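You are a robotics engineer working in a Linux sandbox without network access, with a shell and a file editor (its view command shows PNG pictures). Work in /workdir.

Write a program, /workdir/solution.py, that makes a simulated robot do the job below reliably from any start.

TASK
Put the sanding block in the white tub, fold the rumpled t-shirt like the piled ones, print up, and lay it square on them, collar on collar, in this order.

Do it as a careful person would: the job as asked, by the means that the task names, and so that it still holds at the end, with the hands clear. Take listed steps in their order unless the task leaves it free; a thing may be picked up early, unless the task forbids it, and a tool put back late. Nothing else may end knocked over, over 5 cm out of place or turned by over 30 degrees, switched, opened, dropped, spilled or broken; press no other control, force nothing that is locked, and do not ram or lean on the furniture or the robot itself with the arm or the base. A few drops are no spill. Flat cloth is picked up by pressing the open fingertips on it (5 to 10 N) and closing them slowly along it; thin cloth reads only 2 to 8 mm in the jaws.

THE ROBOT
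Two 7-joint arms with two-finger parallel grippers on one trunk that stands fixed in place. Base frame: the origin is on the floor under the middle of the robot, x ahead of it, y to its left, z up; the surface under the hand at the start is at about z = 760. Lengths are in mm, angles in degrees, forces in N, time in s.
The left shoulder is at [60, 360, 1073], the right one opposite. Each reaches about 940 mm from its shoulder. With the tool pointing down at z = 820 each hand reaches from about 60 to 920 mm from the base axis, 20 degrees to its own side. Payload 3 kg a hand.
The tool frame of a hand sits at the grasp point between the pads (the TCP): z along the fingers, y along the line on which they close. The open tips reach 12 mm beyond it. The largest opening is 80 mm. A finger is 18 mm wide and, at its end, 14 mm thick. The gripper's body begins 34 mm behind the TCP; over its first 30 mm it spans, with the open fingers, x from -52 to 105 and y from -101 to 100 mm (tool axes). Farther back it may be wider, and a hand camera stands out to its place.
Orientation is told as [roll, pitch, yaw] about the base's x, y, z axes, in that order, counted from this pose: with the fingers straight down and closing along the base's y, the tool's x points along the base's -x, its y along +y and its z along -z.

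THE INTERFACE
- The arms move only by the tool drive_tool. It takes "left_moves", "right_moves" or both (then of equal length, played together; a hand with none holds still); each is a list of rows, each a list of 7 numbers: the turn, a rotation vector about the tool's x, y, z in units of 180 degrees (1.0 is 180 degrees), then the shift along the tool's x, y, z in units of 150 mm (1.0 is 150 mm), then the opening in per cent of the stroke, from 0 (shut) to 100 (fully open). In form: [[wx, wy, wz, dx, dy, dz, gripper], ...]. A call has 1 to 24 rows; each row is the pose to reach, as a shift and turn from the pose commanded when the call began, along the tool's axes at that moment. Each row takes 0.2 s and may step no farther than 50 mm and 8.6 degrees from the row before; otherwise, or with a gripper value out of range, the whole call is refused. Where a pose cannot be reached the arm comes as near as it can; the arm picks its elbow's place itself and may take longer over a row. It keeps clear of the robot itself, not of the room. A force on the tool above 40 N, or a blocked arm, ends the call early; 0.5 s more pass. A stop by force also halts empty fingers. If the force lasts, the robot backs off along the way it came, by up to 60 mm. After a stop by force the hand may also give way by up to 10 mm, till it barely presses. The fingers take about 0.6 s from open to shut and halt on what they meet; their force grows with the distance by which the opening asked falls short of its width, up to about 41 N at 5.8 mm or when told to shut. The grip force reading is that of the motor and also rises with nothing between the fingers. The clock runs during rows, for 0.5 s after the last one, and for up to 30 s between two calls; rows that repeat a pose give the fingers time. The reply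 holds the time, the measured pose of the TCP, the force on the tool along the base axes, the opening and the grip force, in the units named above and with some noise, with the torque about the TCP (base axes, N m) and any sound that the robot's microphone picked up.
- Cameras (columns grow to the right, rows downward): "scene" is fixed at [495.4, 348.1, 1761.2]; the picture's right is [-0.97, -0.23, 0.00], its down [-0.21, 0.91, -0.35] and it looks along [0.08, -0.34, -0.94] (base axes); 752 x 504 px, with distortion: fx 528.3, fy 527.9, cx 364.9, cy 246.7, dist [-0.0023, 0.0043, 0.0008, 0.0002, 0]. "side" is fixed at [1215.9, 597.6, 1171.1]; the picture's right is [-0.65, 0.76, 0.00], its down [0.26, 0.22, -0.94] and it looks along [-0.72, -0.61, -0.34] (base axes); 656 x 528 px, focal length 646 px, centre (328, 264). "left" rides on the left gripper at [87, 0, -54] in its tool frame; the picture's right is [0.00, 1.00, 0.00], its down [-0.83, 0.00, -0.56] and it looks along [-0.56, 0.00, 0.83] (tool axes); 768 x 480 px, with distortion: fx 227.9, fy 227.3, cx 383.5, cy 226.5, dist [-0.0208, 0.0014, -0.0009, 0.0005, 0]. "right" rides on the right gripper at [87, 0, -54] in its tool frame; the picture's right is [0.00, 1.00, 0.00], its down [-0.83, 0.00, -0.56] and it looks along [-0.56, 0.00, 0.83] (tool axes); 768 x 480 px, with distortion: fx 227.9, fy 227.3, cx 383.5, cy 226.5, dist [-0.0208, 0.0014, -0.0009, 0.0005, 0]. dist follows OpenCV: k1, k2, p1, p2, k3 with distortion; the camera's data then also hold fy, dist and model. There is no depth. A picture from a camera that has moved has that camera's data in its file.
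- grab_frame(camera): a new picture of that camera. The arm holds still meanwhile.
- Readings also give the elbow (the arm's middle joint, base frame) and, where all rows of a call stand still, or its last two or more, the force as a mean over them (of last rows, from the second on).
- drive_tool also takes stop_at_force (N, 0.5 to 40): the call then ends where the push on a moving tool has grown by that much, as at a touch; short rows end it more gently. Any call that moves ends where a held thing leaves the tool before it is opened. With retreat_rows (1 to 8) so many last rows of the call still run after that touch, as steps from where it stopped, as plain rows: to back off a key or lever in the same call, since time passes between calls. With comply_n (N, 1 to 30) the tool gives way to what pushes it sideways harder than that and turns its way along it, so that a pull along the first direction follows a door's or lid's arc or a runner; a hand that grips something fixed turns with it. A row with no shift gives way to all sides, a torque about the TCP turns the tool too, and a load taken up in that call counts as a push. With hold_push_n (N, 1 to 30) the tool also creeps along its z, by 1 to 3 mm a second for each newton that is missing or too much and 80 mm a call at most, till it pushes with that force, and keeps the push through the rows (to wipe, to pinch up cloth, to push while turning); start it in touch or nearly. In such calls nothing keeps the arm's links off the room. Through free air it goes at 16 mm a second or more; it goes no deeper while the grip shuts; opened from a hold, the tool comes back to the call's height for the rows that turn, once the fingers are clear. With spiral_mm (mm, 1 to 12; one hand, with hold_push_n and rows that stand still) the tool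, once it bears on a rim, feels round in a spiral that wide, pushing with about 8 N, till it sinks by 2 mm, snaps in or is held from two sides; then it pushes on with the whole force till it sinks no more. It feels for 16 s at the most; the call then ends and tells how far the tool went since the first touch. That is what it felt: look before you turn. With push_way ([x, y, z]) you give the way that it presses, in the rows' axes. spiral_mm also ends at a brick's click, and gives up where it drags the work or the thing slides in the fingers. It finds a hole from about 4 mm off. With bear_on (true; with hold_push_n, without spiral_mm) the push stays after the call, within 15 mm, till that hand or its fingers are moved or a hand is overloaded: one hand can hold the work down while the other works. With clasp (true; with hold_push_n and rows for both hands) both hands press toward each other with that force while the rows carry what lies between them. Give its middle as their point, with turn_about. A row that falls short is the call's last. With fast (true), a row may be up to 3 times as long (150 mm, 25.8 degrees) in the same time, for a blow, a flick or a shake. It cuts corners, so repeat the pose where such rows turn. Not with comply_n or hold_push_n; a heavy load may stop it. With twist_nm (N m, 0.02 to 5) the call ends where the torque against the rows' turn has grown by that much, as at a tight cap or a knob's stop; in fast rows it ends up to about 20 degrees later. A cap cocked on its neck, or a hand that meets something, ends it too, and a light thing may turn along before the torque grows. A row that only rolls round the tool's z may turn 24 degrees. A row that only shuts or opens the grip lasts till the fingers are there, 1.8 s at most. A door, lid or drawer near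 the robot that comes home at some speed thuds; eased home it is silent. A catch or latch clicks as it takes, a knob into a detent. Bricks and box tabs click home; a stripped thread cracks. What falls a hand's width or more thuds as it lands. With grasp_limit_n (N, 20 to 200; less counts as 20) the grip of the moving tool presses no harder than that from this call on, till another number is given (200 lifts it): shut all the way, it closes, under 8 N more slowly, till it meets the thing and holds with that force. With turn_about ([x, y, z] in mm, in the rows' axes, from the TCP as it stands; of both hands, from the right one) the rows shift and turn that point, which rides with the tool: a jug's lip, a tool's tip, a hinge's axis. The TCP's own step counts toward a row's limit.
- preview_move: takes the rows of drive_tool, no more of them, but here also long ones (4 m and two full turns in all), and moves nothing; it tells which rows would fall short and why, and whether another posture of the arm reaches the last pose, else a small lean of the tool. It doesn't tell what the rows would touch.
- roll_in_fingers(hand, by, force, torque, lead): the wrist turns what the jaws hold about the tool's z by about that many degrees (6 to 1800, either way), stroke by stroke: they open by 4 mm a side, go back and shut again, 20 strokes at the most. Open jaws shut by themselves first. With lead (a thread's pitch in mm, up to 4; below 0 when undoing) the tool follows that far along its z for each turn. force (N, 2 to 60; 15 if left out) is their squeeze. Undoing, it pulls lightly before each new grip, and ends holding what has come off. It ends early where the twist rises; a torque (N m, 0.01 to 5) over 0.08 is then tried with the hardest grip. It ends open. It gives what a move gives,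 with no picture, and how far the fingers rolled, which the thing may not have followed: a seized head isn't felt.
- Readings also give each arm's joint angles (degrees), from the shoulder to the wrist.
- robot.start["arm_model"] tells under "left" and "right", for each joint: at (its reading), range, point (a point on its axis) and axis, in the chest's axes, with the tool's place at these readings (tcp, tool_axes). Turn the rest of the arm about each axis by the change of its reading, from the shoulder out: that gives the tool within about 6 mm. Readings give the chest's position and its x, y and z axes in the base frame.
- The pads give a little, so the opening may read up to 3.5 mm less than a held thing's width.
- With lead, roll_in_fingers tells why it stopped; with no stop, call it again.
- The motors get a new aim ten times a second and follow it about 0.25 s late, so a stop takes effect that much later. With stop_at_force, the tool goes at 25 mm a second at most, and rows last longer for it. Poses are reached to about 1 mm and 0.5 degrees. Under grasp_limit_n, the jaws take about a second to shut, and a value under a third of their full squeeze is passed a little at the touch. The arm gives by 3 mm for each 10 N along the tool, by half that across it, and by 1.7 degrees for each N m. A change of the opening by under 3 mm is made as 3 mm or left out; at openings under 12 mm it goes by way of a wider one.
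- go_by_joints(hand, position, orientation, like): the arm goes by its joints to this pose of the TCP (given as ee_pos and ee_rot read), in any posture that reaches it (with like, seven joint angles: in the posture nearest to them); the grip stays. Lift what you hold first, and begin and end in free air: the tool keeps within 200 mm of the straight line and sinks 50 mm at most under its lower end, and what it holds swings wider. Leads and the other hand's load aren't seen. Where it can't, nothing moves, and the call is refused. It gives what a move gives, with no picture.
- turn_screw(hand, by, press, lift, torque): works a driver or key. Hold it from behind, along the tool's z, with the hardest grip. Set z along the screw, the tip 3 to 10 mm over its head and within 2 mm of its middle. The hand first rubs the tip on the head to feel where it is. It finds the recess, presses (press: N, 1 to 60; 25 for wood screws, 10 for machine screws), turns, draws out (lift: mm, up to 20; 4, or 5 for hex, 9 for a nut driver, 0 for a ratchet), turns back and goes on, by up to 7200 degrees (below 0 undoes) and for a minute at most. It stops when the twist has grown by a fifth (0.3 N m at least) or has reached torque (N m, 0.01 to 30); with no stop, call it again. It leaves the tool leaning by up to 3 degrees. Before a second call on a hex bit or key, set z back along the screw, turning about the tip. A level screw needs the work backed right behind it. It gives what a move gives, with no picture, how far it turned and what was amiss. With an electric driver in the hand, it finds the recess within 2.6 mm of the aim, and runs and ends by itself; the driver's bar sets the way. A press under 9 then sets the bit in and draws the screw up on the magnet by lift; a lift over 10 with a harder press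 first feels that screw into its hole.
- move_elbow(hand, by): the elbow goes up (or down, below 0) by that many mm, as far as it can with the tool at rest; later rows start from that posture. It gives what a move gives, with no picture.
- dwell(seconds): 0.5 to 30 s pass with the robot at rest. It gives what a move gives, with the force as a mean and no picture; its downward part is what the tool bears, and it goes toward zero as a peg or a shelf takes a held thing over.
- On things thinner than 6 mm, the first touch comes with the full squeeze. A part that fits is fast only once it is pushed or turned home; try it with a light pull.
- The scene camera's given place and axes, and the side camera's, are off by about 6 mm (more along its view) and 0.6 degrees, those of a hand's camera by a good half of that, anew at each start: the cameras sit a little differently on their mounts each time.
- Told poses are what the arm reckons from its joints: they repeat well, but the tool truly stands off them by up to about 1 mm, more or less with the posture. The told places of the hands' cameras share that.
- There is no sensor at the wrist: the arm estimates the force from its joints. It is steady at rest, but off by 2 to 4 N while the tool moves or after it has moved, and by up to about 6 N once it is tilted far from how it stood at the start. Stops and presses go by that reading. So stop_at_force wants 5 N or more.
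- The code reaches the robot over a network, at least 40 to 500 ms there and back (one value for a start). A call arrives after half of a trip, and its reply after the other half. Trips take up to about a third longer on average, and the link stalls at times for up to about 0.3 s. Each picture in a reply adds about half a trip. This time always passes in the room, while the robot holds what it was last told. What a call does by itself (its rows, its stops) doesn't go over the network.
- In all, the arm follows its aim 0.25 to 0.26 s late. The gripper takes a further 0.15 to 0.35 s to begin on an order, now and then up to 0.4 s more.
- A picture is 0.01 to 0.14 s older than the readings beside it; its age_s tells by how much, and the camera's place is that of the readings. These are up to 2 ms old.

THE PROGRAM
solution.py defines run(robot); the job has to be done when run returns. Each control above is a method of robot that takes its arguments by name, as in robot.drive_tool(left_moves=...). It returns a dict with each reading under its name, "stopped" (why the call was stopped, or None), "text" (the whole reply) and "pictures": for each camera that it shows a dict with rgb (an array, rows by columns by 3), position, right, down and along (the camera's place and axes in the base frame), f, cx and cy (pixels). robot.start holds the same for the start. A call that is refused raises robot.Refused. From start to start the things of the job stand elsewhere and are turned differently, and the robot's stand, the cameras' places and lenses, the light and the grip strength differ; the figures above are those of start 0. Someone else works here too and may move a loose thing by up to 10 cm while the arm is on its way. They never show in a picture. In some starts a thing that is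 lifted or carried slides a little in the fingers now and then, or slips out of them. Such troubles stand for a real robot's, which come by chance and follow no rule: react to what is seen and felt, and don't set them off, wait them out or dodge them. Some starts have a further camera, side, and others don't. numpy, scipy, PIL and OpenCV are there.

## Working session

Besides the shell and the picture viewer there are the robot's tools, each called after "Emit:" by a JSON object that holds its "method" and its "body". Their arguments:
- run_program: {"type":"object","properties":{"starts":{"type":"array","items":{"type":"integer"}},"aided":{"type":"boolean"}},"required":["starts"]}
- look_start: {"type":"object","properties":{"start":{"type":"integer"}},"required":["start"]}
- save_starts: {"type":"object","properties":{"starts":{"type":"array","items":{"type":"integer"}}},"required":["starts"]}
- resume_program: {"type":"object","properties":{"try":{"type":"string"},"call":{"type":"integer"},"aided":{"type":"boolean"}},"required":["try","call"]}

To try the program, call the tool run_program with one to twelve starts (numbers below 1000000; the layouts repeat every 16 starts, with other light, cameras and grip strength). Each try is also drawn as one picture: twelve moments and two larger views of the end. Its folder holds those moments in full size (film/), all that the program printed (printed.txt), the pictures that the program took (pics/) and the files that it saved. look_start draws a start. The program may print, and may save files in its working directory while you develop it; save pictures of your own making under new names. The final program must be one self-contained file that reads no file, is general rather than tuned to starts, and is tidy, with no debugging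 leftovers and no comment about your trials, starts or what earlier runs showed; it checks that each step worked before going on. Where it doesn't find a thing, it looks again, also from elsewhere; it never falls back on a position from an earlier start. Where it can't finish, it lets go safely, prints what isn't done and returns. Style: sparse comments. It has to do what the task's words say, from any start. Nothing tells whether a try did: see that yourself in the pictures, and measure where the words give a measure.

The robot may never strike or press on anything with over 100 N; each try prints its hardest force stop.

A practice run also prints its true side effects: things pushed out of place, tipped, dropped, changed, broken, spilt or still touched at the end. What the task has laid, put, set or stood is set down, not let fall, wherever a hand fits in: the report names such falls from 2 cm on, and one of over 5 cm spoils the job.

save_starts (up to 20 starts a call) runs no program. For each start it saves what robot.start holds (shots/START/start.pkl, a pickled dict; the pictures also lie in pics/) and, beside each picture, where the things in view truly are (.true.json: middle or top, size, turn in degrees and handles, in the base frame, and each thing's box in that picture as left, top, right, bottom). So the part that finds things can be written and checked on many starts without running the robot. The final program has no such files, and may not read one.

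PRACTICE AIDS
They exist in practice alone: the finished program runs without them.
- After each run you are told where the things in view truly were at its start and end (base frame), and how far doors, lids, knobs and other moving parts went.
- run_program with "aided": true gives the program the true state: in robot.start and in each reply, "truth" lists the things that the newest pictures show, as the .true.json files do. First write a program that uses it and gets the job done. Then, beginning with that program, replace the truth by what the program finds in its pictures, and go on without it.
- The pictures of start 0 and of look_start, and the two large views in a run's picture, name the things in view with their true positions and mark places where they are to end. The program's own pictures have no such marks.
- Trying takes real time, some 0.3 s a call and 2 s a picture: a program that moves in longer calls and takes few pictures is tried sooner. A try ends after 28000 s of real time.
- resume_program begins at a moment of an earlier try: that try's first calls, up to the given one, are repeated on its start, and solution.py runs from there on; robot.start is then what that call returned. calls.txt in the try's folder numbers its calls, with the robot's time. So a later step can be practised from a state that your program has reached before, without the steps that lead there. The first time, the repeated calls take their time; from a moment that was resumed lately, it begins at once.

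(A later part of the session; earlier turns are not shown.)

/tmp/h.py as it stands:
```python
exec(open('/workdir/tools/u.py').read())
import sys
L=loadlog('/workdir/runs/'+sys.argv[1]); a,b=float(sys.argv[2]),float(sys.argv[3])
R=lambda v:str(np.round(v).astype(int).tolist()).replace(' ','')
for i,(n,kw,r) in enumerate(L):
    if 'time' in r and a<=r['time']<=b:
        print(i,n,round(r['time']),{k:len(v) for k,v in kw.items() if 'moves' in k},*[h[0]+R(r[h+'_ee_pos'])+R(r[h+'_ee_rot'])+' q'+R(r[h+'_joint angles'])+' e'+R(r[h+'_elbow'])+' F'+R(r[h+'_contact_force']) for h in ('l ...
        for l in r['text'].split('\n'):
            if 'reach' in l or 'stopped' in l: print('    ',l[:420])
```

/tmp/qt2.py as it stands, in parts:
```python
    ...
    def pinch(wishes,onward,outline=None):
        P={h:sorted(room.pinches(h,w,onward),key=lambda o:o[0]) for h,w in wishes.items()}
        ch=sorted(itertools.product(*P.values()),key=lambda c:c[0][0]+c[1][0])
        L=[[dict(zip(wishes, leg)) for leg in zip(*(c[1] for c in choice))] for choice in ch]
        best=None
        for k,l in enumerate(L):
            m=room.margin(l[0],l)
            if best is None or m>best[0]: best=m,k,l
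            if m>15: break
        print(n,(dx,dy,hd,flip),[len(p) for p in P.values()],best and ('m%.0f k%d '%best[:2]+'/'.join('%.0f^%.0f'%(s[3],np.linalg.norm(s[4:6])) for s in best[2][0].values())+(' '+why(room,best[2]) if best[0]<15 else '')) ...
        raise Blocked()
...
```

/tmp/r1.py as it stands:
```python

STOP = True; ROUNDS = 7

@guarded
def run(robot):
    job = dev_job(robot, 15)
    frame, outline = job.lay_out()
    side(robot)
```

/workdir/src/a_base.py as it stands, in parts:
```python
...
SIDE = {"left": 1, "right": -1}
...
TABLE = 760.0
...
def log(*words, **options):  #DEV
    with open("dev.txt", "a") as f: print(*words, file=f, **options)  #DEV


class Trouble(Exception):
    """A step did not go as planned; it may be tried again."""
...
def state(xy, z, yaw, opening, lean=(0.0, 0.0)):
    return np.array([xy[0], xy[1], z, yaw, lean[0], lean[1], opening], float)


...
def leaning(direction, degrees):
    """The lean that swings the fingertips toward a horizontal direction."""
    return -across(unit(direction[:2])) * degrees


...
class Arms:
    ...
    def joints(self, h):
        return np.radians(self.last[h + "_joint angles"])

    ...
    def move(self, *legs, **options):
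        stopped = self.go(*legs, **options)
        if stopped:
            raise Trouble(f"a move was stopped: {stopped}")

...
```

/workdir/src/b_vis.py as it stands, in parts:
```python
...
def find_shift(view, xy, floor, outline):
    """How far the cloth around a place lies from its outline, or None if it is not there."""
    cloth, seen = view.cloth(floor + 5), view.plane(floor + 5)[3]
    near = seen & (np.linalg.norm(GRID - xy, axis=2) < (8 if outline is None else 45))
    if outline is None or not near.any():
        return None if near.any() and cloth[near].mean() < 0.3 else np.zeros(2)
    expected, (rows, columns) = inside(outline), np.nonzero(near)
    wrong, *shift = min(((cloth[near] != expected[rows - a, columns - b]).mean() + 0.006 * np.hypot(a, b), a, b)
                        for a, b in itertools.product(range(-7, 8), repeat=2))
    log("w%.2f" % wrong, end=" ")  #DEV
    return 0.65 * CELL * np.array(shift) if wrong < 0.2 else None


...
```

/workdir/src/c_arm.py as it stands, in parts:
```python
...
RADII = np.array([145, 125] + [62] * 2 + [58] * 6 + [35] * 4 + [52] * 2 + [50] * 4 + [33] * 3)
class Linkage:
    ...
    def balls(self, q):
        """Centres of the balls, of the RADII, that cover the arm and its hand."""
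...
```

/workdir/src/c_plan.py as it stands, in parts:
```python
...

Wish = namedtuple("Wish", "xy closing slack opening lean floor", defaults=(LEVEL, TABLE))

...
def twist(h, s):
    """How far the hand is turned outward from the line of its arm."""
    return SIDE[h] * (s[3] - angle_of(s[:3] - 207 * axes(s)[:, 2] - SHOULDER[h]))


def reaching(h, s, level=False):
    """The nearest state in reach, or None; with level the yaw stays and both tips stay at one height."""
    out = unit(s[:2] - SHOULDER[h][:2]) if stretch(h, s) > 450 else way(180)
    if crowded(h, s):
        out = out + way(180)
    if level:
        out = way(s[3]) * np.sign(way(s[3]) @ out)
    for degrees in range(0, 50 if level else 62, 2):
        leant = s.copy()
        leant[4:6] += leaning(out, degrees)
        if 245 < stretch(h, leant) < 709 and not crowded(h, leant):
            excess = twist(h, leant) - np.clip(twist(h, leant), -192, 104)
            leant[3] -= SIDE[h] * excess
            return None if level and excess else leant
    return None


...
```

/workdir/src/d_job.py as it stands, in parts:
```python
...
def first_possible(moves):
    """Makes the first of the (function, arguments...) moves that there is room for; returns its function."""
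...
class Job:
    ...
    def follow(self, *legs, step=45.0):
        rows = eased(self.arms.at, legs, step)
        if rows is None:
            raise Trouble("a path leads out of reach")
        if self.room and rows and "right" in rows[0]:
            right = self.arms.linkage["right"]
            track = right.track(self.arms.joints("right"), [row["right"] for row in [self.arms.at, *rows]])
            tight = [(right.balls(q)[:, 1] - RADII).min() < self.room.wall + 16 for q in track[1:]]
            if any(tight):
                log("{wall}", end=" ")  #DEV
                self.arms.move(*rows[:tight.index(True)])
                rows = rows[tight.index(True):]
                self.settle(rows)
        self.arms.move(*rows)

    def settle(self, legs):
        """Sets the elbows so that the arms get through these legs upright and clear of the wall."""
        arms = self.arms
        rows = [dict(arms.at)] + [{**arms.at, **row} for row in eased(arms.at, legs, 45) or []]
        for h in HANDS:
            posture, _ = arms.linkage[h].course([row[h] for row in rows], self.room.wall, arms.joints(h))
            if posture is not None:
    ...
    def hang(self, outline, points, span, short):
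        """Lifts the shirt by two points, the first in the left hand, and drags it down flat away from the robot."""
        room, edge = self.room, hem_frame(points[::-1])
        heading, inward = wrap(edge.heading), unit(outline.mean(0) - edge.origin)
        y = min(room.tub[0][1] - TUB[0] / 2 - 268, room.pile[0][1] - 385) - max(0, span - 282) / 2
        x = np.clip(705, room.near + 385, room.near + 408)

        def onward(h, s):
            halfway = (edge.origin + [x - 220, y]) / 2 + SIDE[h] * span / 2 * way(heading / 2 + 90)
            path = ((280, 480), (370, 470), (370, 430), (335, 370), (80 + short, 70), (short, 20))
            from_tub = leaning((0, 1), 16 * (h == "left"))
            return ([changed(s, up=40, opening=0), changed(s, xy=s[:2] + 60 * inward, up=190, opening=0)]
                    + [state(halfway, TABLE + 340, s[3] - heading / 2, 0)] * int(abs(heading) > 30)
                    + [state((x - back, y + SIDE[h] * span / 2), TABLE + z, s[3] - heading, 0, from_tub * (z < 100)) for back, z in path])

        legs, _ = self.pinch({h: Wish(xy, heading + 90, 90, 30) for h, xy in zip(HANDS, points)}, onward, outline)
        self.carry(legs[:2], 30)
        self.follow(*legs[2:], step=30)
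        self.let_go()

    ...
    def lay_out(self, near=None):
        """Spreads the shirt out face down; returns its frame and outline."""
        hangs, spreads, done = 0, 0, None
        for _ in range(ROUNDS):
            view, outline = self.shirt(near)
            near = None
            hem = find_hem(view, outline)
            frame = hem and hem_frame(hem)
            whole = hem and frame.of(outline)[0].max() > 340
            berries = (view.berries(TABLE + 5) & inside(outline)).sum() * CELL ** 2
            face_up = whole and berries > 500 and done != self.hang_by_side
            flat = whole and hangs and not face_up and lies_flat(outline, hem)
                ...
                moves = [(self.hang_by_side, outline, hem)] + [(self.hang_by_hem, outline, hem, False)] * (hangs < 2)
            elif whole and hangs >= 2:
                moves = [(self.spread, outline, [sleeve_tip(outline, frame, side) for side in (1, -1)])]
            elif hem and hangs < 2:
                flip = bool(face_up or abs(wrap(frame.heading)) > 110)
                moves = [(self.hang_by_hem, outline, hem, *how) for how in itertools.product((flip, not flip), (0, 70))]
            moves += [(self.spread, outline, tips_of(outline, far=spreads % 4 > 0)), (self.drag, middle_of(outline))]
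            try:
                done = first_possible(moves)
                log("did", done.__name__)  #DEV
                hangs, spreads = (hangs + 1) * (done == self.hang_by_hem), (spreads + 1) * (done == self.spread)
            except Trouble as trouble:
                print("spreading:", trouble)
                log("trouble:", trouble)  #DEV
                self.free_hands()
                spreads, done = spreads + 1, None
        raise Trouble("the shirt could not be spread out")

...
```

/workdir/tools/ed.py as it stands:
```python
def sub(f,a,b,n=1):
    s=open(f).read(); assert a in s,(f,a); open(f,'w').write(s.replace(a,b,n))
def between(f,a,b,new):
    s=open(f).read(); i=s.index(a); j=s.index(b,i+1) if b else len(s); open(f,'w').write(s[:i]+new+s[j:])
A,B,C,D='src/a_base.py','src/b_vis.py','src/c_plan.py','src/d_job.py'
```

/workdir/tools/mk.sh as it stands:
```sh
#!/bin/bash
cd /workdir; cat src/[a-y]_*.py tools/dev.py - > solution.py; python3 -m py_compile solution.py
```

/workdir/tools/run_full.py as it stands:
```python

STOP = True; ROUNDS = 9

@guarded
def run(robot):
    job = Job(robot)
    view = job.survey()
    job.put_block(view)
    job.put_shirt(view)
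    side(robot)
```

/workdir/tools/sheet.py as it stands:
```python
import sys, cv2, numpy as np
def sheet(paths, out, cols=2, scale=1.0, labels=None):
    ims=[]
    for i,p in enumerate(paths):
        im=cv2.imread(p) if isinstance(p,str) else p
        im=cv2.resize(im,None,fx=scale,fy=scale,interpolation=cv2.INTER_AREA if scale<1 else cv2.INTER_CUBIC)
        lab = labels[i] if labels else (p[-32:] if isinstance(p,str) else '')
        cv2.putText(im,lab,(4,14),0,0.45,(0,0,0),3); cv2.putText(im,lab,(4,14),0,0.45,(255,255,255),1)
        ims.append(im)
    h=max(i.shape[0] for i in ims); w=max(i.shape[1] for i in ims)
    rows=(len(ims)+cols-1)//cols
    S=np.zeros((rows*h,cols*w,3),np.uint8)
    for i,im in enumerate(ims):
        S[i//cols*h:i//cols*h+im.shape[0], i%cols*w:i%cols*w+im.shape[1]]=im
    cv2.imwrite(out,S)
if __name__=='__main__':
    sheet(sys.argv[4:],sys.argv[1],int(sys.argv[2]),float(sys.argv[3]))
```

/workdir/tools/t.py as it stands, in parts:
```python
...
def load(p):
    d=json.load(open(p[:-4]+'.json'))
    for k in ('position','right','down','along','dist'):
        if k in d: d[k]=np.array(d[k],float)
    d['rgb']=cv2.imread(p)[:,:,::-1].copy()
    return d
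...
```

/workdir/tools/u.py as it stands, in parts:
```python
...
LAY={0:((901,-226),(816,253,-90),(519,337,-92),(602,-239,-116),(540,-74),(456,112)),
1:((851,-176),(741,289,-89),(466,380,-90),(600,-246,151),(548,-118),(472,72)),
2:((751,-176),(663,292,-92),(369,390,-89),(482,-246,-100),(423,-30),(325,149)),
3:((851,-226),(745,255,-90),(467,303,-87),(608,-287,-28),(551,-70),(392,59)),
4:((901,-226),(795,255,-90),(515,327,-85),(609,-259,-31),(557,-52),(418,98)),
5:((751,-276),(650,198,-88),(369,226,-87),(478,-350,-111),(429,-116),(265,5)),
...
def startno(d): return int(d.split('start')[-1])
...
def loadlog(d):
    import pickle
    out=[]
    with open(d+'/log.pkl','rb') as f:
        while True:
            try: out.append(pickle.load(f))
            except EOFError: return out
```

View /workdir/view/a.png

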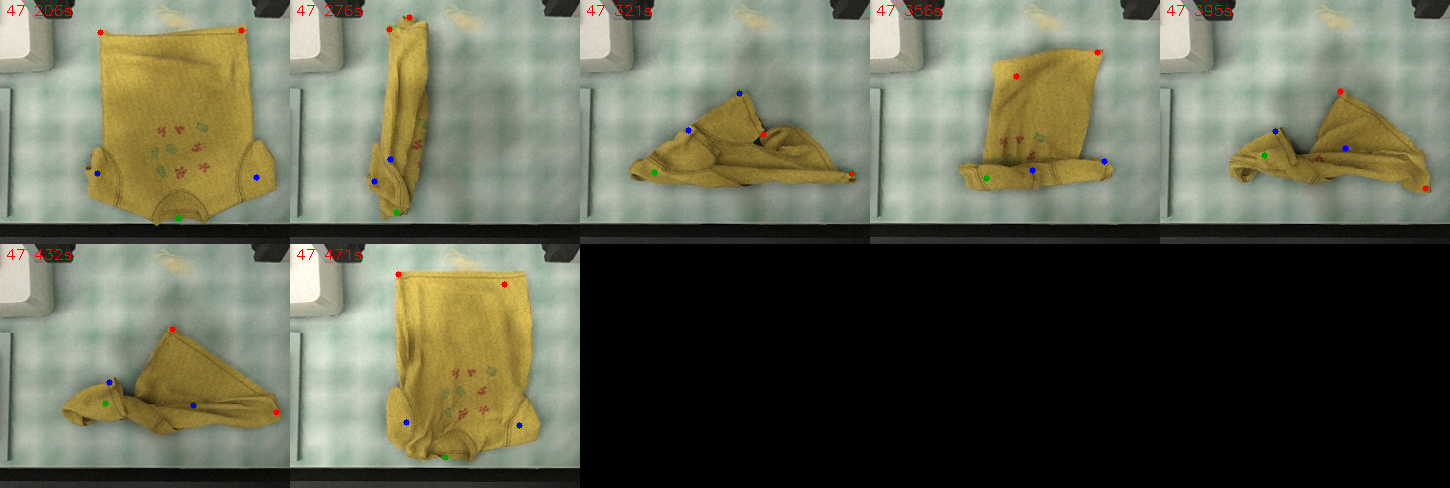

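```bash
cd /workdir && python3 /tmp/h.py 053_start47 218 262 | sed 's/ l\[[^r]*F\[[-0-9,]*\]//' | cut -c1-260; cat runs/053_start47/dev.txt | tail -n +25 | cut -c1-200 | head -20
```

```text
5 drive_tool 220 {'left_moves': 18, 'right_moves': 18} r[282,46,911][0,0,-124] q[43,1,18,144,0,34,-174] e[105,-283,1387] F[1,-2,1]
6 go_by_joints 222 {} r[283,46,910][0,0,-124] q[43,1,18,144,0,34,-174] e[105,-283,1387] F[1,-2,0]
7 drive_tool 225 {'left_moves': 5, 'right_moves': 5} r[280,46,842][0,0,-124] q[44,12,17,145,-8,24,-169] e[146,-245,1366] F[2,-1,0]
10 drive_tool 228 {'left_moves': 4, 'right_moves': 4} r[280,46,782][0,0,-124] q[47,22,11,143,-16,16,-162] e[179,-207,1336] F[2,-2,0]
11 drive_tool 234 {'left_moves': 4, 'right_moves': 4} r[281,46,776][0,0,-124] q[47,23,11,142,-17,16,-162] e[183,-203,1332] F[1,-3,7]
12 drive_tool 237 {'left_moves': 8, 'right_moves': 8} r[273,-15,959][0,0,-124] q[39,-15,20,153,8,42,-183] e[36,-343,1398] F[2,-2,-1]
13 drive_tool 239 {'left_moves': 4, 'right_moves': 4} r[288,-102,1040][0,0,-119] q[38,-36,10,157,7,59,-198] e[-41,-422,1377] F[1,-1,0]
14 go_by_joints 240 {} r[288,-102,1040][0,0,-119] q[28,-37,20,156,14,60,-203] e[-66,-396,1372] F[2,-1,0]
15 drive_tool 246 {'left_moves': 20, 'right_moves': 20} r[242,-310,1218][0,0,-152] q[14,-68,0,146,1,101,-194] e[-193,-423,1269] F[-1,2,2]
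     stopped in row 18 (right hand): the arm was blocked (forearm on something outside); the commanded pose is now the measured one
16 dwell 248 {} r[242,-309,1218][0,0,-152] q[14,-68,0,146,1,101,-194] e[-193,-423,1270] F[-1,2,2]
17 drive_tool 253 {'left_moves': 20, 'right_moves': 20} r[280,45,1100][0,0,-125] q[30,-19,29,132,10,65,-182] e[12,-342,1396] F[0,0,-1]
18 drive_tool 256 {'left_moves': 12, 'right_moves': 12} r[281,45,811][0,0,-124] q[34,18,24,143,-21,21,-159] e[184,-237,1349] F[1,-1,0]
19 drive_tool 258 {'left_moves': 1, 'right_moves': 1} r[281,46,794][0,0,-124] q[35,21,22,143,-24,19,-157] e[194,-228,1340] F[1,-1,1]
20 drive_tool 259 {'left_moves': 1, 'right_moves': 1} r[281,46,794][0,0,-124] q[35,21,22,143,-24,19,-157] e[194,-228,1340] F[0,-1,0]
21 drive_tool 261 {'left_moves': 4, 'right_moves': 4} r[280,45,844][0,0,-125] q[29,13,30,145,-15,25,-163] e[162,-256,1365] F[2,-1,0]
hemcost 0.2 [432] lay_out [[361, -341], [510, -116]] -33  
w0.02 w0.02 [440] shift [1, 0] [1, 3]
[450] pinched l[493,-119,775,-33,0,0] w4.4 r[356,-320,777,-33,7,10] w3.2
did hang_by_hem
hemcost 0.2 [471] lay_out [[629, -251], [627, 19]] 0 up 
{r 11>40} w0.02 w0.02 [492] shift [0, 0] [-1, 0]
[501] pinched l[612,6,775,-93,0,0] w3.7 r[281,25,777,237,0,0] w4.4
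did hang_by_side
Traceback (most recent call last):
  File "solution.py", line 1467, in run
    body(Logged(robot))
    ~~~~^^^^^^^^^^^^^^^
  File "solution.py", line 1487, in run
    frame, outline = job.lay_out()
                     ~~~~~~~~~~~^^
  File "solution.py", line 1267, in lay_out
    raise Trouble("the shirt could not be spread out")
<run_path>.Trouble: the shirt could not be spread out
```

```bash
cd /workdir && cat > /tmp/w.py <<'E'
exec(open('/workdir/tools/u.py').read())
import pickle
L=loadlog('/workdir/runs/053_start47'); S=pickle.load(open('/workdir/shots/15/start.pkl','rb')); K=Linkage(S,'right')
for i in (13,14,15):
    q=np.radians(L[i][2]['right_joint angles']); B=K.balls(q); print(i,(B[:,1]-RADII).round().astype(int).tolist())
print(B.round().astype(int).tolist())
# least model clearance reached without block in earlier runs, and blocks
rows=[]
for d in sorted(glob.glob('/workdir/runs/0[345]*')):
    n=startno(d)%16; wall=LAY[n][0][1]-342-26
    try: L=loadlog(d)
    except Exception: continue
    for i,(nm,kw,r) in enumerate(L):
        if 'right_joint angles' in r and nm!='start':
            B=K.balls(np.radians(r['right_joint angles'])); c=(B[:,1]-RADII-wall)[2:]
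            blk='outside' in (r.get('stopped') or '')
            if blk or c.min()<16: rows.append((round(c.min()),int(c.argmin())+2,d[-14:],i,'BLOCK '+r['stopped'][18:70] if blk else ''))
for r in sorted(rows)[:40]: print(r)
print([r for r in rows if r[4]])
E
python3 /tmp/w.py
```

```text
13 [-505, -485, -467, -501, -519, -479, -440, -406, -371, -342, -254, -225, -196, -167, -214, -159, -152, -152, -152, -152, -168, -101, -69]
14 [-505, -485, -458, -485, -494, -453, -413, -380, -348, -322, -230, -204, -178, -152, -206, -146, -151, -151, -150, -150, -168, -100, -69]
15 [-505, -485, -450, -472, -537, -481, -425, -469, -454, -442, -339, -327, -314, -302, -384, -312, -360, -360, -360, -360, -403, -282, -307]
[[60, -360, 1073], [60, -360, 943], [-53, -388, 1121], [-138, -410, 1157], [-178, -479, 1270], [-193, -423, 1270], [-207, -367, 1269], [-148, -411, 1363], [-91, -396, 1375], [-43, -384, 1384], [-54, -304, 1387], [-6, -292, 1396], [41, -279, 1406], [89, -267, 1416], [156, -332, 1425], [137, -260, 1425], [242, -310, 1348], [241, -310, 1398], [241, -310, 1448], [241, -310, 1478], [274, -370, 1298], [209, -249, 1299], [308, -274, 1291]]
(-13, 4, 'ns/035_start15', 51, '')
(-13, 4, 'ns/035_start15', 52, '')
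(-6, 4, 'ns/035_start15', 53, '')
(-5, 4, 'ns/053_start47', 123, '')
(-3, 4, 'ns/035_start15', 50, '')
(4, 4, 'ns/040_start39', 176, '')
(7, 4, 'ns/053_start47', 15, 'BLOCK (right hand): the arm was blocked (forearm on someth')
(7, 4, 'ns/053_start47', 16, '')
(11, 4, 'ns/050_start62', 17, '')
(11, 4, 'uns/035_start2', 87, '')
(15, 4, 'ns/035_start15', 122, '')
(15, 4, 'ns/035_start15', 123, '')
(15, 4, 'ns/035_start15', 124, '')
[(7, 4, 'ns/053_start47', 15, 'BLOCK (right hand): the arm was blocked (forearm on someth')]
```

```bash
cd /workdir && ls runs/053_start47/film; cat >> /tmp/w.py <<'E'
print()
rows=[]
for d in sorted(glob.glob('/workdir/runs/0[345]*')):
    n=startno(d)%16; wall=LAY[n][0][1]-342-26
    try: L=loadlog(d)
    except Exception: continue
    for i,(nm,kw,r) in enumerate(L):
        if 'right_joint angles' in r and nm!='start':
            B=K.balls(np.radians(r['right_joint angles'])); c=(B[:,1]-RADII-wall)[2:]
            if c.min()<16 or B[4,0]<-170: rows.append((B[4].round().astype(int).tolist(),round(c.min()),d[-14:],i,n))
for r in sorted(rows)[:22]: print(r)
for r in sorted(rows,key=lambda r:r[1])[:10]: print(r)
E
python3 /tmp/w.py | tail -33
```

```text
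00_203s.png
01_228s.png
02_240s.png
03_270s.png
04_285s.png
05_319s.png
06_339s.png
07_380s.png
08_400s.png
09_450s.png
10_483s.png
11_519s.png

([-211, -336, 1262], 198, 'ns/043_start37', 66, 5)
([-210, -435, 1250], 151, 'ns/050_start38', 119, 6)
([-207, -400, 1266], 186, 'ns/049_start69', 132, 5)
([-207, -335, 1268], 197, 'ns/046_start53', 63, 5)
([-206, -414, 1264], 172, 'ns/049_start54', 69, 6)
([-202, -427, 1265], 159, 'ns/041_start37', 82, 5)
([-197, -398, 1280], 88, 'ns/052_start47', 11, 15)
([-195, -417, 1277], 169, 'ns/050_start21', 74, 5)
([-191, -440, 1275], 146, 'ns/050_start38', 85, 6)
([-190, -427, 1280], 59, 'ns/049_start63', 49, 15)
([-188, -416, 1286], 70, 'ns/052_start47', 43, 15)
([-187, -422, 1285], 64, 'ns/050_start47', 86, 15)
([-185, -439, 1282], 47, 'ns/052_start47', 62, 15)
([-179, -459, 1281], 27, 'ns/049_start50', 49, 2)
([-179, -445, 1287], 41, 'ns/050_start47', 137, 15)
([-179, -443, 1287], 43, 'ns/052_start47', 28, 15)
([-178, -479, 1270], 7, 'ns/053_start47', 15, 15)
([-178, -479, 1270], 7, 'ns/053_start47', 16, 15)
([-173, -445, 1293], 41, 'ns/053_start47', 106, 15)
([-171, -460, 1289], 26, 'ns/052_start47', 99, 15)
([-171, -425, 1302], 61, 'ns/046_start42', 52, 10)
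([-170, -491, 1273], -5, 'ns/053_start47', 123, 15)
([-132, -499, 1305], -13, 'ns/035_start15', 51, 15)
([-132, -499, 1305], -13, 'ns/035_start15', 52, 15)
([-120, -492, 1318], -6, 'ns/035_start15', 53, 15)
([-170, -491, 1273], -5, 'ns/053_start47', 123, 15)
([-105, -489, 1330], -3, 'ns/035_start15', 50, 15)
([-67, -482, 1354], 4, 'ns/040_start39', 176, 7)
([-178, -479, 1270], 7, 'ns/053_start47', 15, 15)
([-178, -479, 1270], 7, 'ns/053_start47', 16, 15)
([-90, -475, 1345], 11, 'uns/035_start2', 87, 2)
([-54, -475, 1363], 11, 'ns/050_start62', 17, 14)
```

View /workdir/runs/053_start47/film.png

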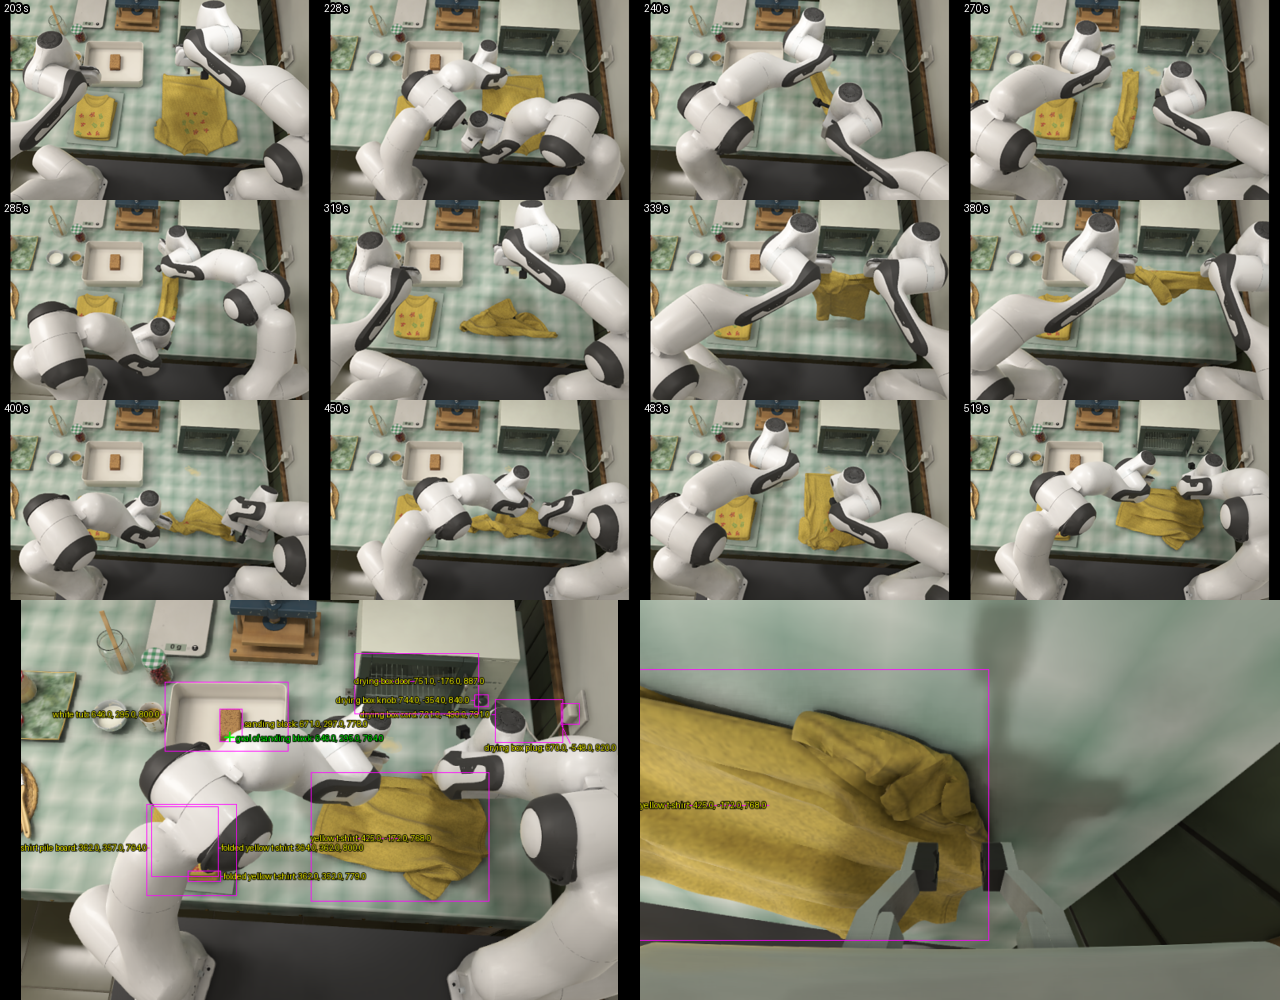

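```bash
cd /workdir && grep -c "{wall}" runs/0{46,49,50}_*/dev.txt | grep -v ":0"; python3 - <<'E'
exec(open('tools/ed.py').read())
sub(D,'''        if self.room and rows and "right" in rows[0]:
            right = self.arms.linkage["right"]
            track = right.track(self.arms.joints("right"), [row["right"] for row in [self.arms.at, *rows]])
            tight = [(right.balls(q)[:, 1] - RADII).min() < self.room.wall + 16 for q in track[1:]]
            if any(tight):
                log("{wall}", end=" ")  #DEV
                self.arms.move(*rows[:tight.index(True)])
                rows = rows[tight.index(True):]
                self.settle(rows)
        self.arms.move(*rows)
''','''        if self.room and rows and "right" in rows[0]:
            tight = self.from_wall(rows) < 16
            if tight.any():
                self.arms.move(*rows[:tight.argmax()])
                rows = rows[tight.argmax():]
                self.settle(rows)
                log("{wall %.0f}" % self.from_wall(rows).min(), end=" ")  #DEV
                if self.from_wall(rows).min() < min(-6, self.from_wall([self.arms.at])[0] - 3):
                    raise Trouble("the right arm would touch the wall")
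        self.arms.move(*rows)

    def from_wall(self, rows):
        """How far the right arm will be from the wall at each row."""
        right = self.arms.linkage["right"]
        track = right.track(self.arms.joints("right"), [row["right"] for row in [self.arms.at, *rows]])
        return np.array([(right.balls(q)[:, 1] - RADII).min() for q in track[1:]]) - self.room.wall
''')
sub(D,'''room.pile[0][1] - 385) - max(0, span - 282) / 2
''','''room.pile[0][1] - 385)
''')
sub(D,'''            from_tub = leaning((0, 1), 16 * (h == "left"))
''','''            from_tub, spare = leaning((0, 1), 16 * (h == "left")), max(0, span - 282) / 2
''')
sub(D,'''                    + [state((x - back, y + SIDE[h] * span / 2), TABLE + z, s[3] - heading, 0, from_tub * (z < 100)) for back, z in path])''',
'''                    + [state((x - back, y + SIDE[h] * span / 2 + spare * np.sign(z - 100)), TABLE + z, s[3] - heading, 0, from_tub * (z < 100))
                       for back, z in path])''')
E
tools/mk.sh < /tmp/r1.py
```

```text
runs/046_start42/dev.txt:1
runs/046_start46/dev.txt:1
runs/050_start62/dev.txt:1
```

Emit:
{"method": "resume_program", "body": {"try": "050_start47", "call": 93, "aided": true}}

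```text
start 47: the program ran to its end; ended at 458 s after 109 calls; force stops 0; side effects: none; picture: runs/054_start47/film.png
truly, at the start (base frame, mm): sanding block middle [493.0, -201.0, 774.0], turned -29.0 degrees; shirt tub top [646.0, 295.0, 764.0], turned -87.0 degrees; yellow t-shirt middle [332.0, 82.0, 792.0], its own corners (two of the hem, then the upper outer ends) [[258.0, 54.0, 761.0], [325.0, 83.0, 761.0], [409.0, 2.0, 761.0], [257.0, 139.0, 761.0]], the middle of its top edge [419.0, 85.0, 765.0], 21% lying open; drying box door middle [751.0, -176.0, 887.0], turned to 0.0 degrees (shut 0.0, open 110.0); white tub middle [646.0, 295.0, 800.0], turned -87.0 degrees; drying box knob middle [744.0, -354.0, 840.0], turned to -35.0 degrees (shut -35.0, open 35.0); folded yellow t-shirt middle [364.0, 362.0, 800.0], turned -91.0 degrees; paint cup middle [670.0, 500.0, 790.0], turned -90.0 degrees; folded yellow t-shirt middle [362.0, 352.0, 779.0], turned -93.0 degrees; shirt pile board middle [362.0, 357.0, 764.0], turned -92.0 degrees; bead jar lid middle [820.0, 510.0, 847.0], turned -90.0 degrees; drying box plug middle [670.0, -548.0, 920.0], turned 180.0 degrees; bead jar middle [820.0, 510.0, 805.0], turned -90.0 degrees; glue bowl middle [670.0, 615.0, 780.0], turned -90.0 degrees; drying box cord middle [721.0, -490.0, 791.0]; press screw middle [970.0, 219.0, 963.0], turned to 0.0 degrees (shut 0.0, open 1620.0)
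truly, at the end (base frame, mm): sanding block middle [671.0, 297.0, 778.0], turned 4.0 degrees; shirt tub top [646.0, 295.0, 764.0], turned -87.0 degrees; yellow t-shirt middle [394.0, -129.0, 769.0], its own corners (two of the hem, then the upper outer ends) [[517.0, -33.0, 772.0], [320.0, 89.0, 793.0], [328.0, -146.0, 762.0], [590.0, -267.0, 768.0]], the middle of its top edge [328.0, -304.0, 762.0], 62% lying open; drying box knob middle [744.0, -354.0, 840.0], turned to -35.0 degrees (shut -35.0, open 35.0); drying box door middle [751.0, -176.0, 887.0], turned to 0.0 degrees (shut 0.0, open 110.0); drying box cord middle [721.0, -490.0, 791.0]; folded yellow t-shirt middle [362.0, 352.0, 779.0], turned -93.0 degrees; folded yellow t-shirt middle [364.0, 362.0, 800.0], turned -91.0 degrees; shirt pile board middle [362.0, 357.0, 764.0], turned -92.0 degrees; drying box plug middle [670.0, -548.0, 920.0], turned 180.0 degrees; white tub middle [646.0, 295.0, 800.0], turned -87.0 degrees
truly, parts that move: drying box door turns from 0 (shut) to 110 (open) degrees: 0 at the start, 0 to 0 on the way, 0 at the end; drying box knob turns from -35 (shut) to 35 (open) degrees: -35 at the start, -35 to -35 on the way, -35 at the end; press screw turns from 0 (shut) to 1620 (open) degrees: 0 at the start, 0 to 0 on the way, 0 at the end; press ram slides from 0 (shut) to 36 (open) mm: 0 at the start, 0 to 0 on the way, 0 at the end; press plate slides from 0 (shut) to 14 (open) mm: -0 at the start, -0 to -0 on the way, -0 at the end
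spreading: a move was stopped: stopped in row 20 (right hand): the arm was blocked; the commanded pose is now the measured one
spreading: the shirt has moved
spreading: the shirt has moved
FAILED Trouble('the shirt could not be spread out')
```

```bash
cd /workdir && cat runs/054_start47/dev.txt | cut -c1-220 | head -24; python3 tools/lay.py 054 47
```

```text
hemcost 0.5 [206] lay_out [[631, -269], [621, 33]] 2 up 
{r 18>40} w0.02 w0.03 [224] shift [0, 1] [0, 0]
[230] pinched l[607,20,775,71,0,0] w4.2 r[281,46,777,236,0,0] w3.6
trouble: a move was stopped: stopped in row 20 (right hand): the arm was blocked; the commanded pose is now the measured one
{r 1>10} {wall 39} {r 40>0} [269] lay_out None None  
{l -28>0} [279] shift [0, 0] [0, 0]
[285] pinched l[230,32,778,-122,0,0] w2.2 r[635,6,783,-67,0,0] w2.0
[293] taut 460 the force on the tool changed  l[402,121,1202,0,0,0] w2.2 r[401,-338,1200,0,0,0] w2.4
did spread
hemcost 2.8 [310] lay_out [[536, -25], [253, 65]] 72  
{l -10>0} w0.07 w0.02 [319] shift [1, -8] [1, 1]
[328] pinched l[262,39,778,-108,0,0] w2.7 r[521,-33,775,73,1,0] w4.2
did hang_by_hem
hemcost 2.0 flat? len 418 skew -5 body 64..175 sh 29 [355] lay_out [[217, -33], [285, -261]] -164  
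w0.03 w0.05 [365] shift [3, -1] [0, 4]
[371] pinched l[239,-42,776,-29,0,0] w4.1 r[295,-242,776,17,-4,15] w3.6
did hang_by_hem
hemcost 1.9 [393] lay_out [[350, -298], [660, -264]] -84 up 
{r 32>10} [401] shift [0, 0] [0, 0]
[410] pinched l[632,-28,779,-38,0,0] w5.3 r[297,-74,775,86,0,0] w6.6
[417] taut 391 the force on the tool changed  l[401,88,1201,0,-1,0] w5.1 r[403,-303,1202,0,1,0] w3.1
did spread
hemcost 3.2 [432] lay_out None None  
[439] shift None [0, 0]
```

View /workdir/view/a.png

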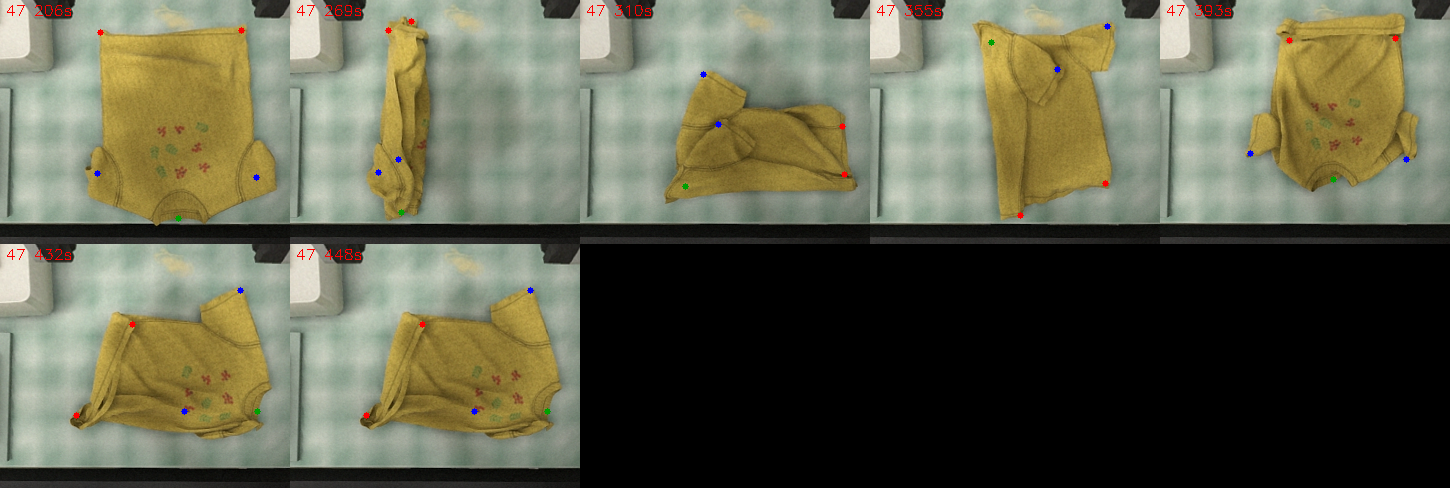

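```bash
cd /workdir && python3 /tmp/h.py 054_start47 229 250 | cut -c1-330; python3 - <<'E'
exec(open('/workdir/tools/u.py').read())
import pickle
S=pickle.load(open('/workdir/shots/15/start.pkl','rb')); print(S['arm_model']['right']['range'],S['arm_model']['left']['range'])
L=loadlog('/workdir/runs/054_start47')
for n,kw,r in L:
    if r.get('stopped') and 'blocked' in r['stopped']: print(r['text'][:900])
E
tail -n +25 runs/054_start47/dev.txt | head -8
```

```text
11 drive_tool 230 {'left_moves': 4, 'right_moves': 4} l[607,20,775][0,0,71] q[44,43,-12,104,15,35,93] e[270,184,1250] F[-2,1,7] r[281,46,777][0,0,-124] q[32,25,24,141,-33,18,-150] e[215,-224,1326] F[2,-3,7]
12 drive_tool 233 {'left_moves': 8, 'right_moves': 8} l[599,-37,958][0,0,68] q[49,28,-15,97,8,56,99] e[220,207,1314] F[0,-1,-2] r[274,-14,958][0,0,-124] q[20,-18,40,152,17,43,-190] e[6,-322,1393] F[1,-1,-1]
13 drive_tool 238 {'left_moves': 20, 'right_moves': 20} l[269,63,1233][0,0,49] q[61,-35,-4,128,-3,87,106] e[10,461,1379] F[-1,-2,-1] r[270,-262,1234][0,-1,-143] q[23,-58,1,140,1,98,-193] e[-147,-446,1311] F[1,1,0]
     stopped in row 20 (right hand): the arm was blocked; the commanded pose is now the measured one
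14 dwell 240 {} l[269,62,1232][0,0,49] q[61,-35,-4,128,-3,87,106] e[10,461,1379] F[0,-1,-1] r[271,-262,1234][0,0,-143] q[23,-58,1,140,1,98,-193] e[-147,-446,1311] F[1,1,0]
15 go_by_joints 242 {} l[269,62,1233][0,-1,49] q[61,-35,-4,128,-3,87,106] e[10,461,1379] F[-1,-1,-2] r[270,-262,1234][0,0,-143] q[10,-59,8,140,7,99,-202] e[-166,-389,1307] F[2,1,0]
16 drive_tool 246 {'left_moves': 20, 'right_moves': 20} l[606,21,1084][0,0,70] q[48,17,-19,95,6,69,98] e[191,253,1352] F[-2,0,-2] r[281,45,1085][0,0,-124] q[26,-18,33,133,11,63,-183] e[10,-335,1395] F[1,1,-1]
17 drive_tool 250 {'left_moves': 11, 'right_moves': 11} l[607,21,812][0,0,71] q[46,38,-15,105,15,38,93] e[256,189,1271] F[-2,-1,-2] r[280,45,813][0,0,-124] q[30,19,27,143,-24,22,-157] e[188,-241,1349] F[2,-1,0]
[[-164.0, 164.0], [-99.0, 99.0], [-164.0, 164.0], [6.0, 174.0], [-164.0, 164.0], [-33.0, 179.0], [-209.0, 119.0]] [[-164.0, 164.0], [-99.0, 99.0], [-164.0, 164.0], [6.0, 174.0], [-164.0, 164.0], [-33.0, 179.0], [-209.0, 119.0]]
time: 237.9
left_ee_pos: [268.8, 63.0, 1233.2]
left_ee_rot: [0.1, -0.4, 49.0]
left_contact_force: [-0.6, -1.9, -0.6]
left_wrist_torque: [-0.19, -0.09, 0.07]
left_width: 4.1
left_grasp_force: 27.1
left_joint angles: [60.6, -34.8, -4.0, 127.9, -2.7, 87.0, 106.4]
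left_elbow: [10.2, 461.1, 1379.0]
right_ee_pos: [270.5, -262.0, 1233.9]
right_ee_rot: [-0.4, -0.6, -143.4]
right_contact_force: [1.0, 1.3, -0.1]
right_wrist_torque: [0.13, 0.23, 0.04]
right_width: 3.6
right_grasp_force: 26.8
right_joint angles: [22.9, -57.9, 0.9, 140.5, 1.0, 98.0, -193.0]
right_elbow: [-147.0, -446.0, 1311.1]
left joints allow a turn about the tool's z of: [360.0, -90.0]
right joints allow a turn about the tool's z of: [290.0, -100.0]
the right forearm leant on something, up to 26 N
chest position: [-0.2, 0.3, 1073.1]
chest axes: [[1.0, 0.0001, 0.0002], [-0.0001, 1.0, -0.0001], [-0.0002, 0.0001, 1.0]]
stops so far:
trouble: the shirt has moved
hemcost 3.3 [448] lay_out None None  
[455] shift None [0, 0]
trouble: the shirt has moved
Traceback (most recent call last):
  File "solution.py", line 1474, in run
    body(Logged(robot))
    ~~~~^^^^^^^^^^^^^^^
```

```bash
cd /workdir && python3 - <<'E'
exec(open('tools/ed.py').read())
sub(C,'''np.clip(twist(h, leant), -192, 104)''','''np.clip(twist(h, leant), *TWISTS[h])''')
sub(C,'''Wish = namedtuple(''','''TWISTS = {"left": (-192, 104), "right": (-170, 104)}  # near its wrist's limit the right elbow would swing to the wall

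Wish = namedtuple(''')
sub(B,'''(8 if outline is None else 45)''','''(14 if outline is None else 45)''')
sub(B,'''cloth[near].mean() < 0.3''','''cloth[near].mean() < 0.12''')
sub(D,'''        hangs, spreads, done = 0, 0, None
''','''        hangs, spreads, failures, done = 0, 0, 0, None
''')
sub(D,'''                done = first_possible(moves)
''','''                done, failures = first_possible(moves[-1:] if failures % 3 == 2 else moves), 0
''')
sub(D,'''                spreads, done = spreads + 1, None
''','''                spreads, failures, done = spreads + 1, failures + 1, None
''')
E
tools/mk.sh < tools/run_full.py
T="[(410,400,0,2),(420,390,3,2),(400,410,-4,2),(180,560,90,0)]"
(python3 /tmp/qt2.py 15,5,1,2 "$T" > /tmp/o1 &
python3 /tmp/qt2.py 9,13,0,6 "$T" > /tmp/o2; wait); cat /tmp/o1 /tmp/o2
```

```text
15 (410, 400, 0, 2) [12, 12] m24 k13 64^0/229^0
15 (420, 390, 3, 2) [12, 12] m35 k23 67^0/232^0
15 (400, 410, -4, 2) [12, 12] m13 k12 60^0/225^0 hands 94@0 arms 59@[5, 9, 19] wall 13@[25, 4]
15 (180, 560, 90, 0) [12, 12] m35 k0 -90^0/90^0
5 (410, 400, 0, 2) [12, 12] m36 k0 64^0/79^0
5 (420, 390, 3, 2) [12, 12] m49 k0 52^0/82^0
5 (400, 410, -4, 2) [12, 12] m32 k2 60^0/90^0
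5 (180, 560, 90, 0) [12, 12] m18 k0 -90^0/90^0
1 (410, 400, 0, 2) [12, 12] m35 k6 64^0/79^12
1 (420, 390, 3, 2) [12, 12] m35 k9 67^0/82^12
1 (400, 410, -4, 2) [8, 12] m35 k5 75^0/75^12
1 (180, 560, 90, 0) [12, 12] m23 k0 -90^0/90^0
2 (410, 400, 0, 2) [12, 12] m25 k14 64^0/229^0
2 (420, 390, 3, 2) [12, 12] m35 k25 67^0/232^0
2 (400, 410, -4, 2) [12, 12] m15 k12 60^0/225^0 hands 94@0 arms 59@[5, 9, 19] wall 15@[25, 4]
2 (180, 560, 90, 0) [12, 12] m35 k0 -90^0/90^0
9 (410, 400, 0, 2) [12, 12] m69 k0 64^0/79^0
9 (420, 390, 3, 2) [12, 12] m48 k0 -98^0/82^0
9 (400, 410, -4, 2) [12, 12] m47 k0 60^0/75^0
9 (180, 560, 90, 0) [12, 12] m19 k12 -90^0/90^12
13 (410, 400, 0, 2) [12, 12] m35 k39 -41^8/79^12
13 (420, 390, 3, 2) [12, 12] m31 k0 -53^10/82^0
13 (400, 410, -4, 2) [12, 12] m16 k55 30^12/75^12
13 (180, 560, 90, 0) [12, 12] m22 k14 -90^0/90^12
0 (410, 400, 0, 2) [12, 12] m38 k0 64^0/79^0
0 (420, 390, 3, 2) [12, 12] m60 k0 -83^4/82^0
0 (400, 410, -4, 2) [12, 12] m16 k0 75^0/75^0
0 (180, 560, 90, 0) [12, 12] m29 k15 -90^12/90^0
6 (410, 400, 0, 2) [12, 12] m37 k0 64^0/79^0
6 (420, 390, 3, 2) [12, 12] m49 k0 52^0/82^0
6 (400, 410, -4, 2) [12, 5] m77 k9 60^0/225^12
6 (180, 560, 90, 0) [12, 12] m18 k0 -90^0/90^0
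```

```bash
cd /workdir && sed 's/            m=room.margin(l\[0\],l)/            m=room.margin(l[0],l); print("  ",round(m),[(round(s[3]),round(np.linalg.norm(s[4:6]))) for s in l[0].values()],why(room,l))/; s/        ch=sorted/        print([(round(c),round(p[0][3])) for c,p in P["right"]],wishes["right"].xy); ch=sorted/' /tmp/qt2.py > /tmp/qt3.py; python3 /tmp/qt3.py 15 "[(410,400,0,2)]"
```

```text
[(3, 79), (7, 64), (8, 94), (12, 49), (14, 109), (15, 79), (15, 79), (16, 34), (18, 229), (19, 64), (19, 64), (19, 124)] [253.13605701  90.87380583]
   -100 [(64, 0), (79, 0)] hands 94@0 arms 72@[5, 9, 19] wall -100@[23, 4]
   -100 [(64, 0), (64, 0)] hands 94@0 arms 72@[5, 9, 19] wall -100@[23, 4]
   -100 [(64, 0), (94, 0)] hands 94@0 arms 72@[5, 9, 19] wall -100@[23, 4]
   -100 [(49, 0), (79, 0)] hands 94@0 arms 72@[5, 9, 19] wall -100@[23, 4]
   -100 [(64, 0), (49, 0)] hands 94@0 arms 72@[5, 9, 19] wall -100@[23, 4]
   -89 [(64, 0), (109, 0)] hands 94@0 arms 72@[5, 9, 19] wall -89@[23, 4]
   -100 [(64, 12), (79, 0)] hands 94@0 arms 62@[5, 9, 19] wall -100@[23, 4]
   -100 [(64, 12), (79, 0)] hands 94@0 arms 83@[5, 9, 19] wall -100@[23, 4]
   -47 [(64, 0), (79, 12)] hands 94@0 arms 111@[5, 9, 19] wall -47@[23, 4]
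   -57 [(64, 0), (79, 12)] hands 94@0 arms 48@[5, 8, 19] wall -57@[23, 4]
   -100 [(49, 0), (64, 0)] hands 94@0 arms 72@[5, 9, 19] wall -100@[23, 4]
   -99 [(64, 0), (34, 0)] hands 94@0 arms 72@[5, 9, 19] wall -99@[23, 4]
   -100 [(49, 0), (94, 0)] hands 94@0 arms 72@[5, 9, 19] wall -100@[23, 4]
   24 [(64, 0), (229, 0)] hands 94@0 arms 72@[5, 9, 19] wall 24@[23, 4]
15 (410, 400, 0, 2) [12, 12] m24 k13 64^0/229^0
```

```bash
cd /workdir && sed -i 's/ROUNDS = 7/ROUNDS = 5/' /tmp/r1.py; tools/mk.sh < /tmp/r1.py
```

```text
(no output)
```

Emit:
{"method": "resume_program", "body": {"try": "050_start47", "call": 93, "aided": true}}

```text
start 47: the program ran to its end; ended at 424 s after 72 calls; force stops 0; side effects: none; picture: runs/055_start47/film.png
truly, at the start (base frame, mm): sanding block middle [493.0, -201.0, 774.0], turned -29.0 degrees; shirt tub top [646.0, 295.0, 764.0], turned -87.0 degrees; yellow t-shirt middle [332.0, 82.0, 792.0], its own corners (two of the hem, then the upper outer ends) [[258.0, 54.0, 761.0], [325.0, 83.0, 761.0], [409.0, 2.0, 761.0], [257.0, 139.0, 761.0]], the middle of its top edge [419.0, 85.0, 765.0], 21% lying open; drying box door middle [751.0, -176.0, 887.0], turned to 0.0 degrees (shut 0.0, open 110.0); white tub middle [646.0, 295.0, 800.0], turned -87.0 degrees; drying box knob middle [744.0, -354.0, 840.0], turned to -35.0 degrees (shut -35.0, open 35.0); folded yellow t-shirt middle [364.0, 362.0, 800.0], turned -91.0 degrees; paint cup middle [670.0, 500.0, 790.0], turned -90.0 degrees; folded yellow t-shirt middle [362.0, 352.0, 779.0], turned -93.0 degrees; shirt pile board middle [362.0, 357.0, 764.0], turned -92.0 degrees; bead jar lid middle [820.0, 510.0, 847.0], turned -90.0 degrees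; drying box plug middle [670.0, -548.0, 920.0], turned 180.0 degrees; bead jar middle [820.0, 510.0, 805.0], turned -90.0 degrees; glue bowl middle [670.0, 615.0, 780.0], turned -90.0 degrees; drying box cord middle [721.0, -490.0, 791.0]; press screw middle [970.0, 219.0, 963.0], turned to 0.0 degrees (shut 0.0, open 1620.0)
truly, at the end (base frame, mm): sanding block middle [671.0, 297.0, 778.0], turned 4.0 degrees; shirt tub top [646.0, 295.0, 764.0], turned -87.0 degrees; yellow t-shirt middle [413.0, -137.0, 766.0], its own corners (two of the hem, then the upper outer ends) [[633.0, 15.0, 771.0], [636.0, -267.0, 787.0], [343.0, -290.0, 772.0], [319.0, 30.0, 761.0]], the middle of its top edge [213.0, -154.0, 762.0], 87% lying open; folded yellow t-shirt middle [364.0, 362.0, 800.0], turned -91.0 degrees; folded yellow t-shirt middle [362.0, 352.0, 779.0], turned -93.0 degrees; shirt pile board middle [362.0, 357.0, 764.0], turned -92.0 degrees; drying box door middle [751.0, -176.0, 887.0], turned to 0.0 degrees (shut 0.0, open 110.0); white tub middle [646.0, 295.0, 800.0], turned -87.0 degrees
truly, parts that move: drying box door turns from 0 (shut) to 110 (open) degrees: 0 at the start, 0 to 0 on the way, 0 at the end; drying box knob turns from -35 (shut) to 35 (open) degrees: -35 at the start, -35 to -35 on the way, -35 at the end; press screw turns from 0 (shut) to 1620 (open) degrees: 0 at the start, 0 to 0 on the way, 0 at the end; press ram slides from 0 (shut) to 36 (open) mm: 0 at the start, 0 to 0 on the way, 0 at the end; press plate slides from 0 (shut) to 14 (open) mm: -0 at the start, -0 to -0 on the way, -0 at the end
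```

```bash
cd /workdir && cat runs/055_start47/dev.txt | cut -c1-220 | head -24; python3 tools/lay.py 055 47; grep -l "leant on" runs/0[345]*/log.pkl
```

```text
hemcost 0.8 [206] lay_out [[632, -266], [622, 32]] 2 up 
w0.02 w0.06 [242] shift [1, 0] [-1, 3]
[252] pinched l[609,17,776,-43,0,0] w4.1 r[616,-252,776,2,0,0] w4.1
did hang_by_hem
hemcost 0.5 [275] lay_out [[630, -274], [623, 23]] 1 up 
{r 26>40} w0.03 w0.03 [295] shift [0, 3] [0, 0]
[304] pinched l[608,13,775,65,0,0] w4.4 r[281,67,776,230,0,0] w3.2
did hang_by_side
hemcost 2.2 [332] lay_out [[565, -321], [563, -9]] 0  
w0.06 w0.05 [339] shift [4, 0] [3, 8]
[349] pinched l[554,-22,776,0,0,0] w4.2 r[552,-302,778,0,0,0] w2.2
did hang_by_hem
{r 26>0} hemcost 0.4 flat? len 396 skew -3 body 141..162 sh 154 [375] lay_out [[630, 30], [366, 116]] 72  
{l -30>0} w0.03 w0.04 [385] shift [0, 3] [0, 0]
[395] pinched l[375,100,775,-108,0,0] w4.1 r[612,21,775,72,0,0] w4.8
did hang_by_hem
hemcost 1.1 flat? len 436 skew -1 body 143..157 sh 183 [423] lay_out [[646, -263], [632, 14]] 3  FLAT
runs/035_start15/log.pkl
runs/043_start37/log.pkl
runs/053_start47/log.pkl
runs/054_start47/log.pkl
```

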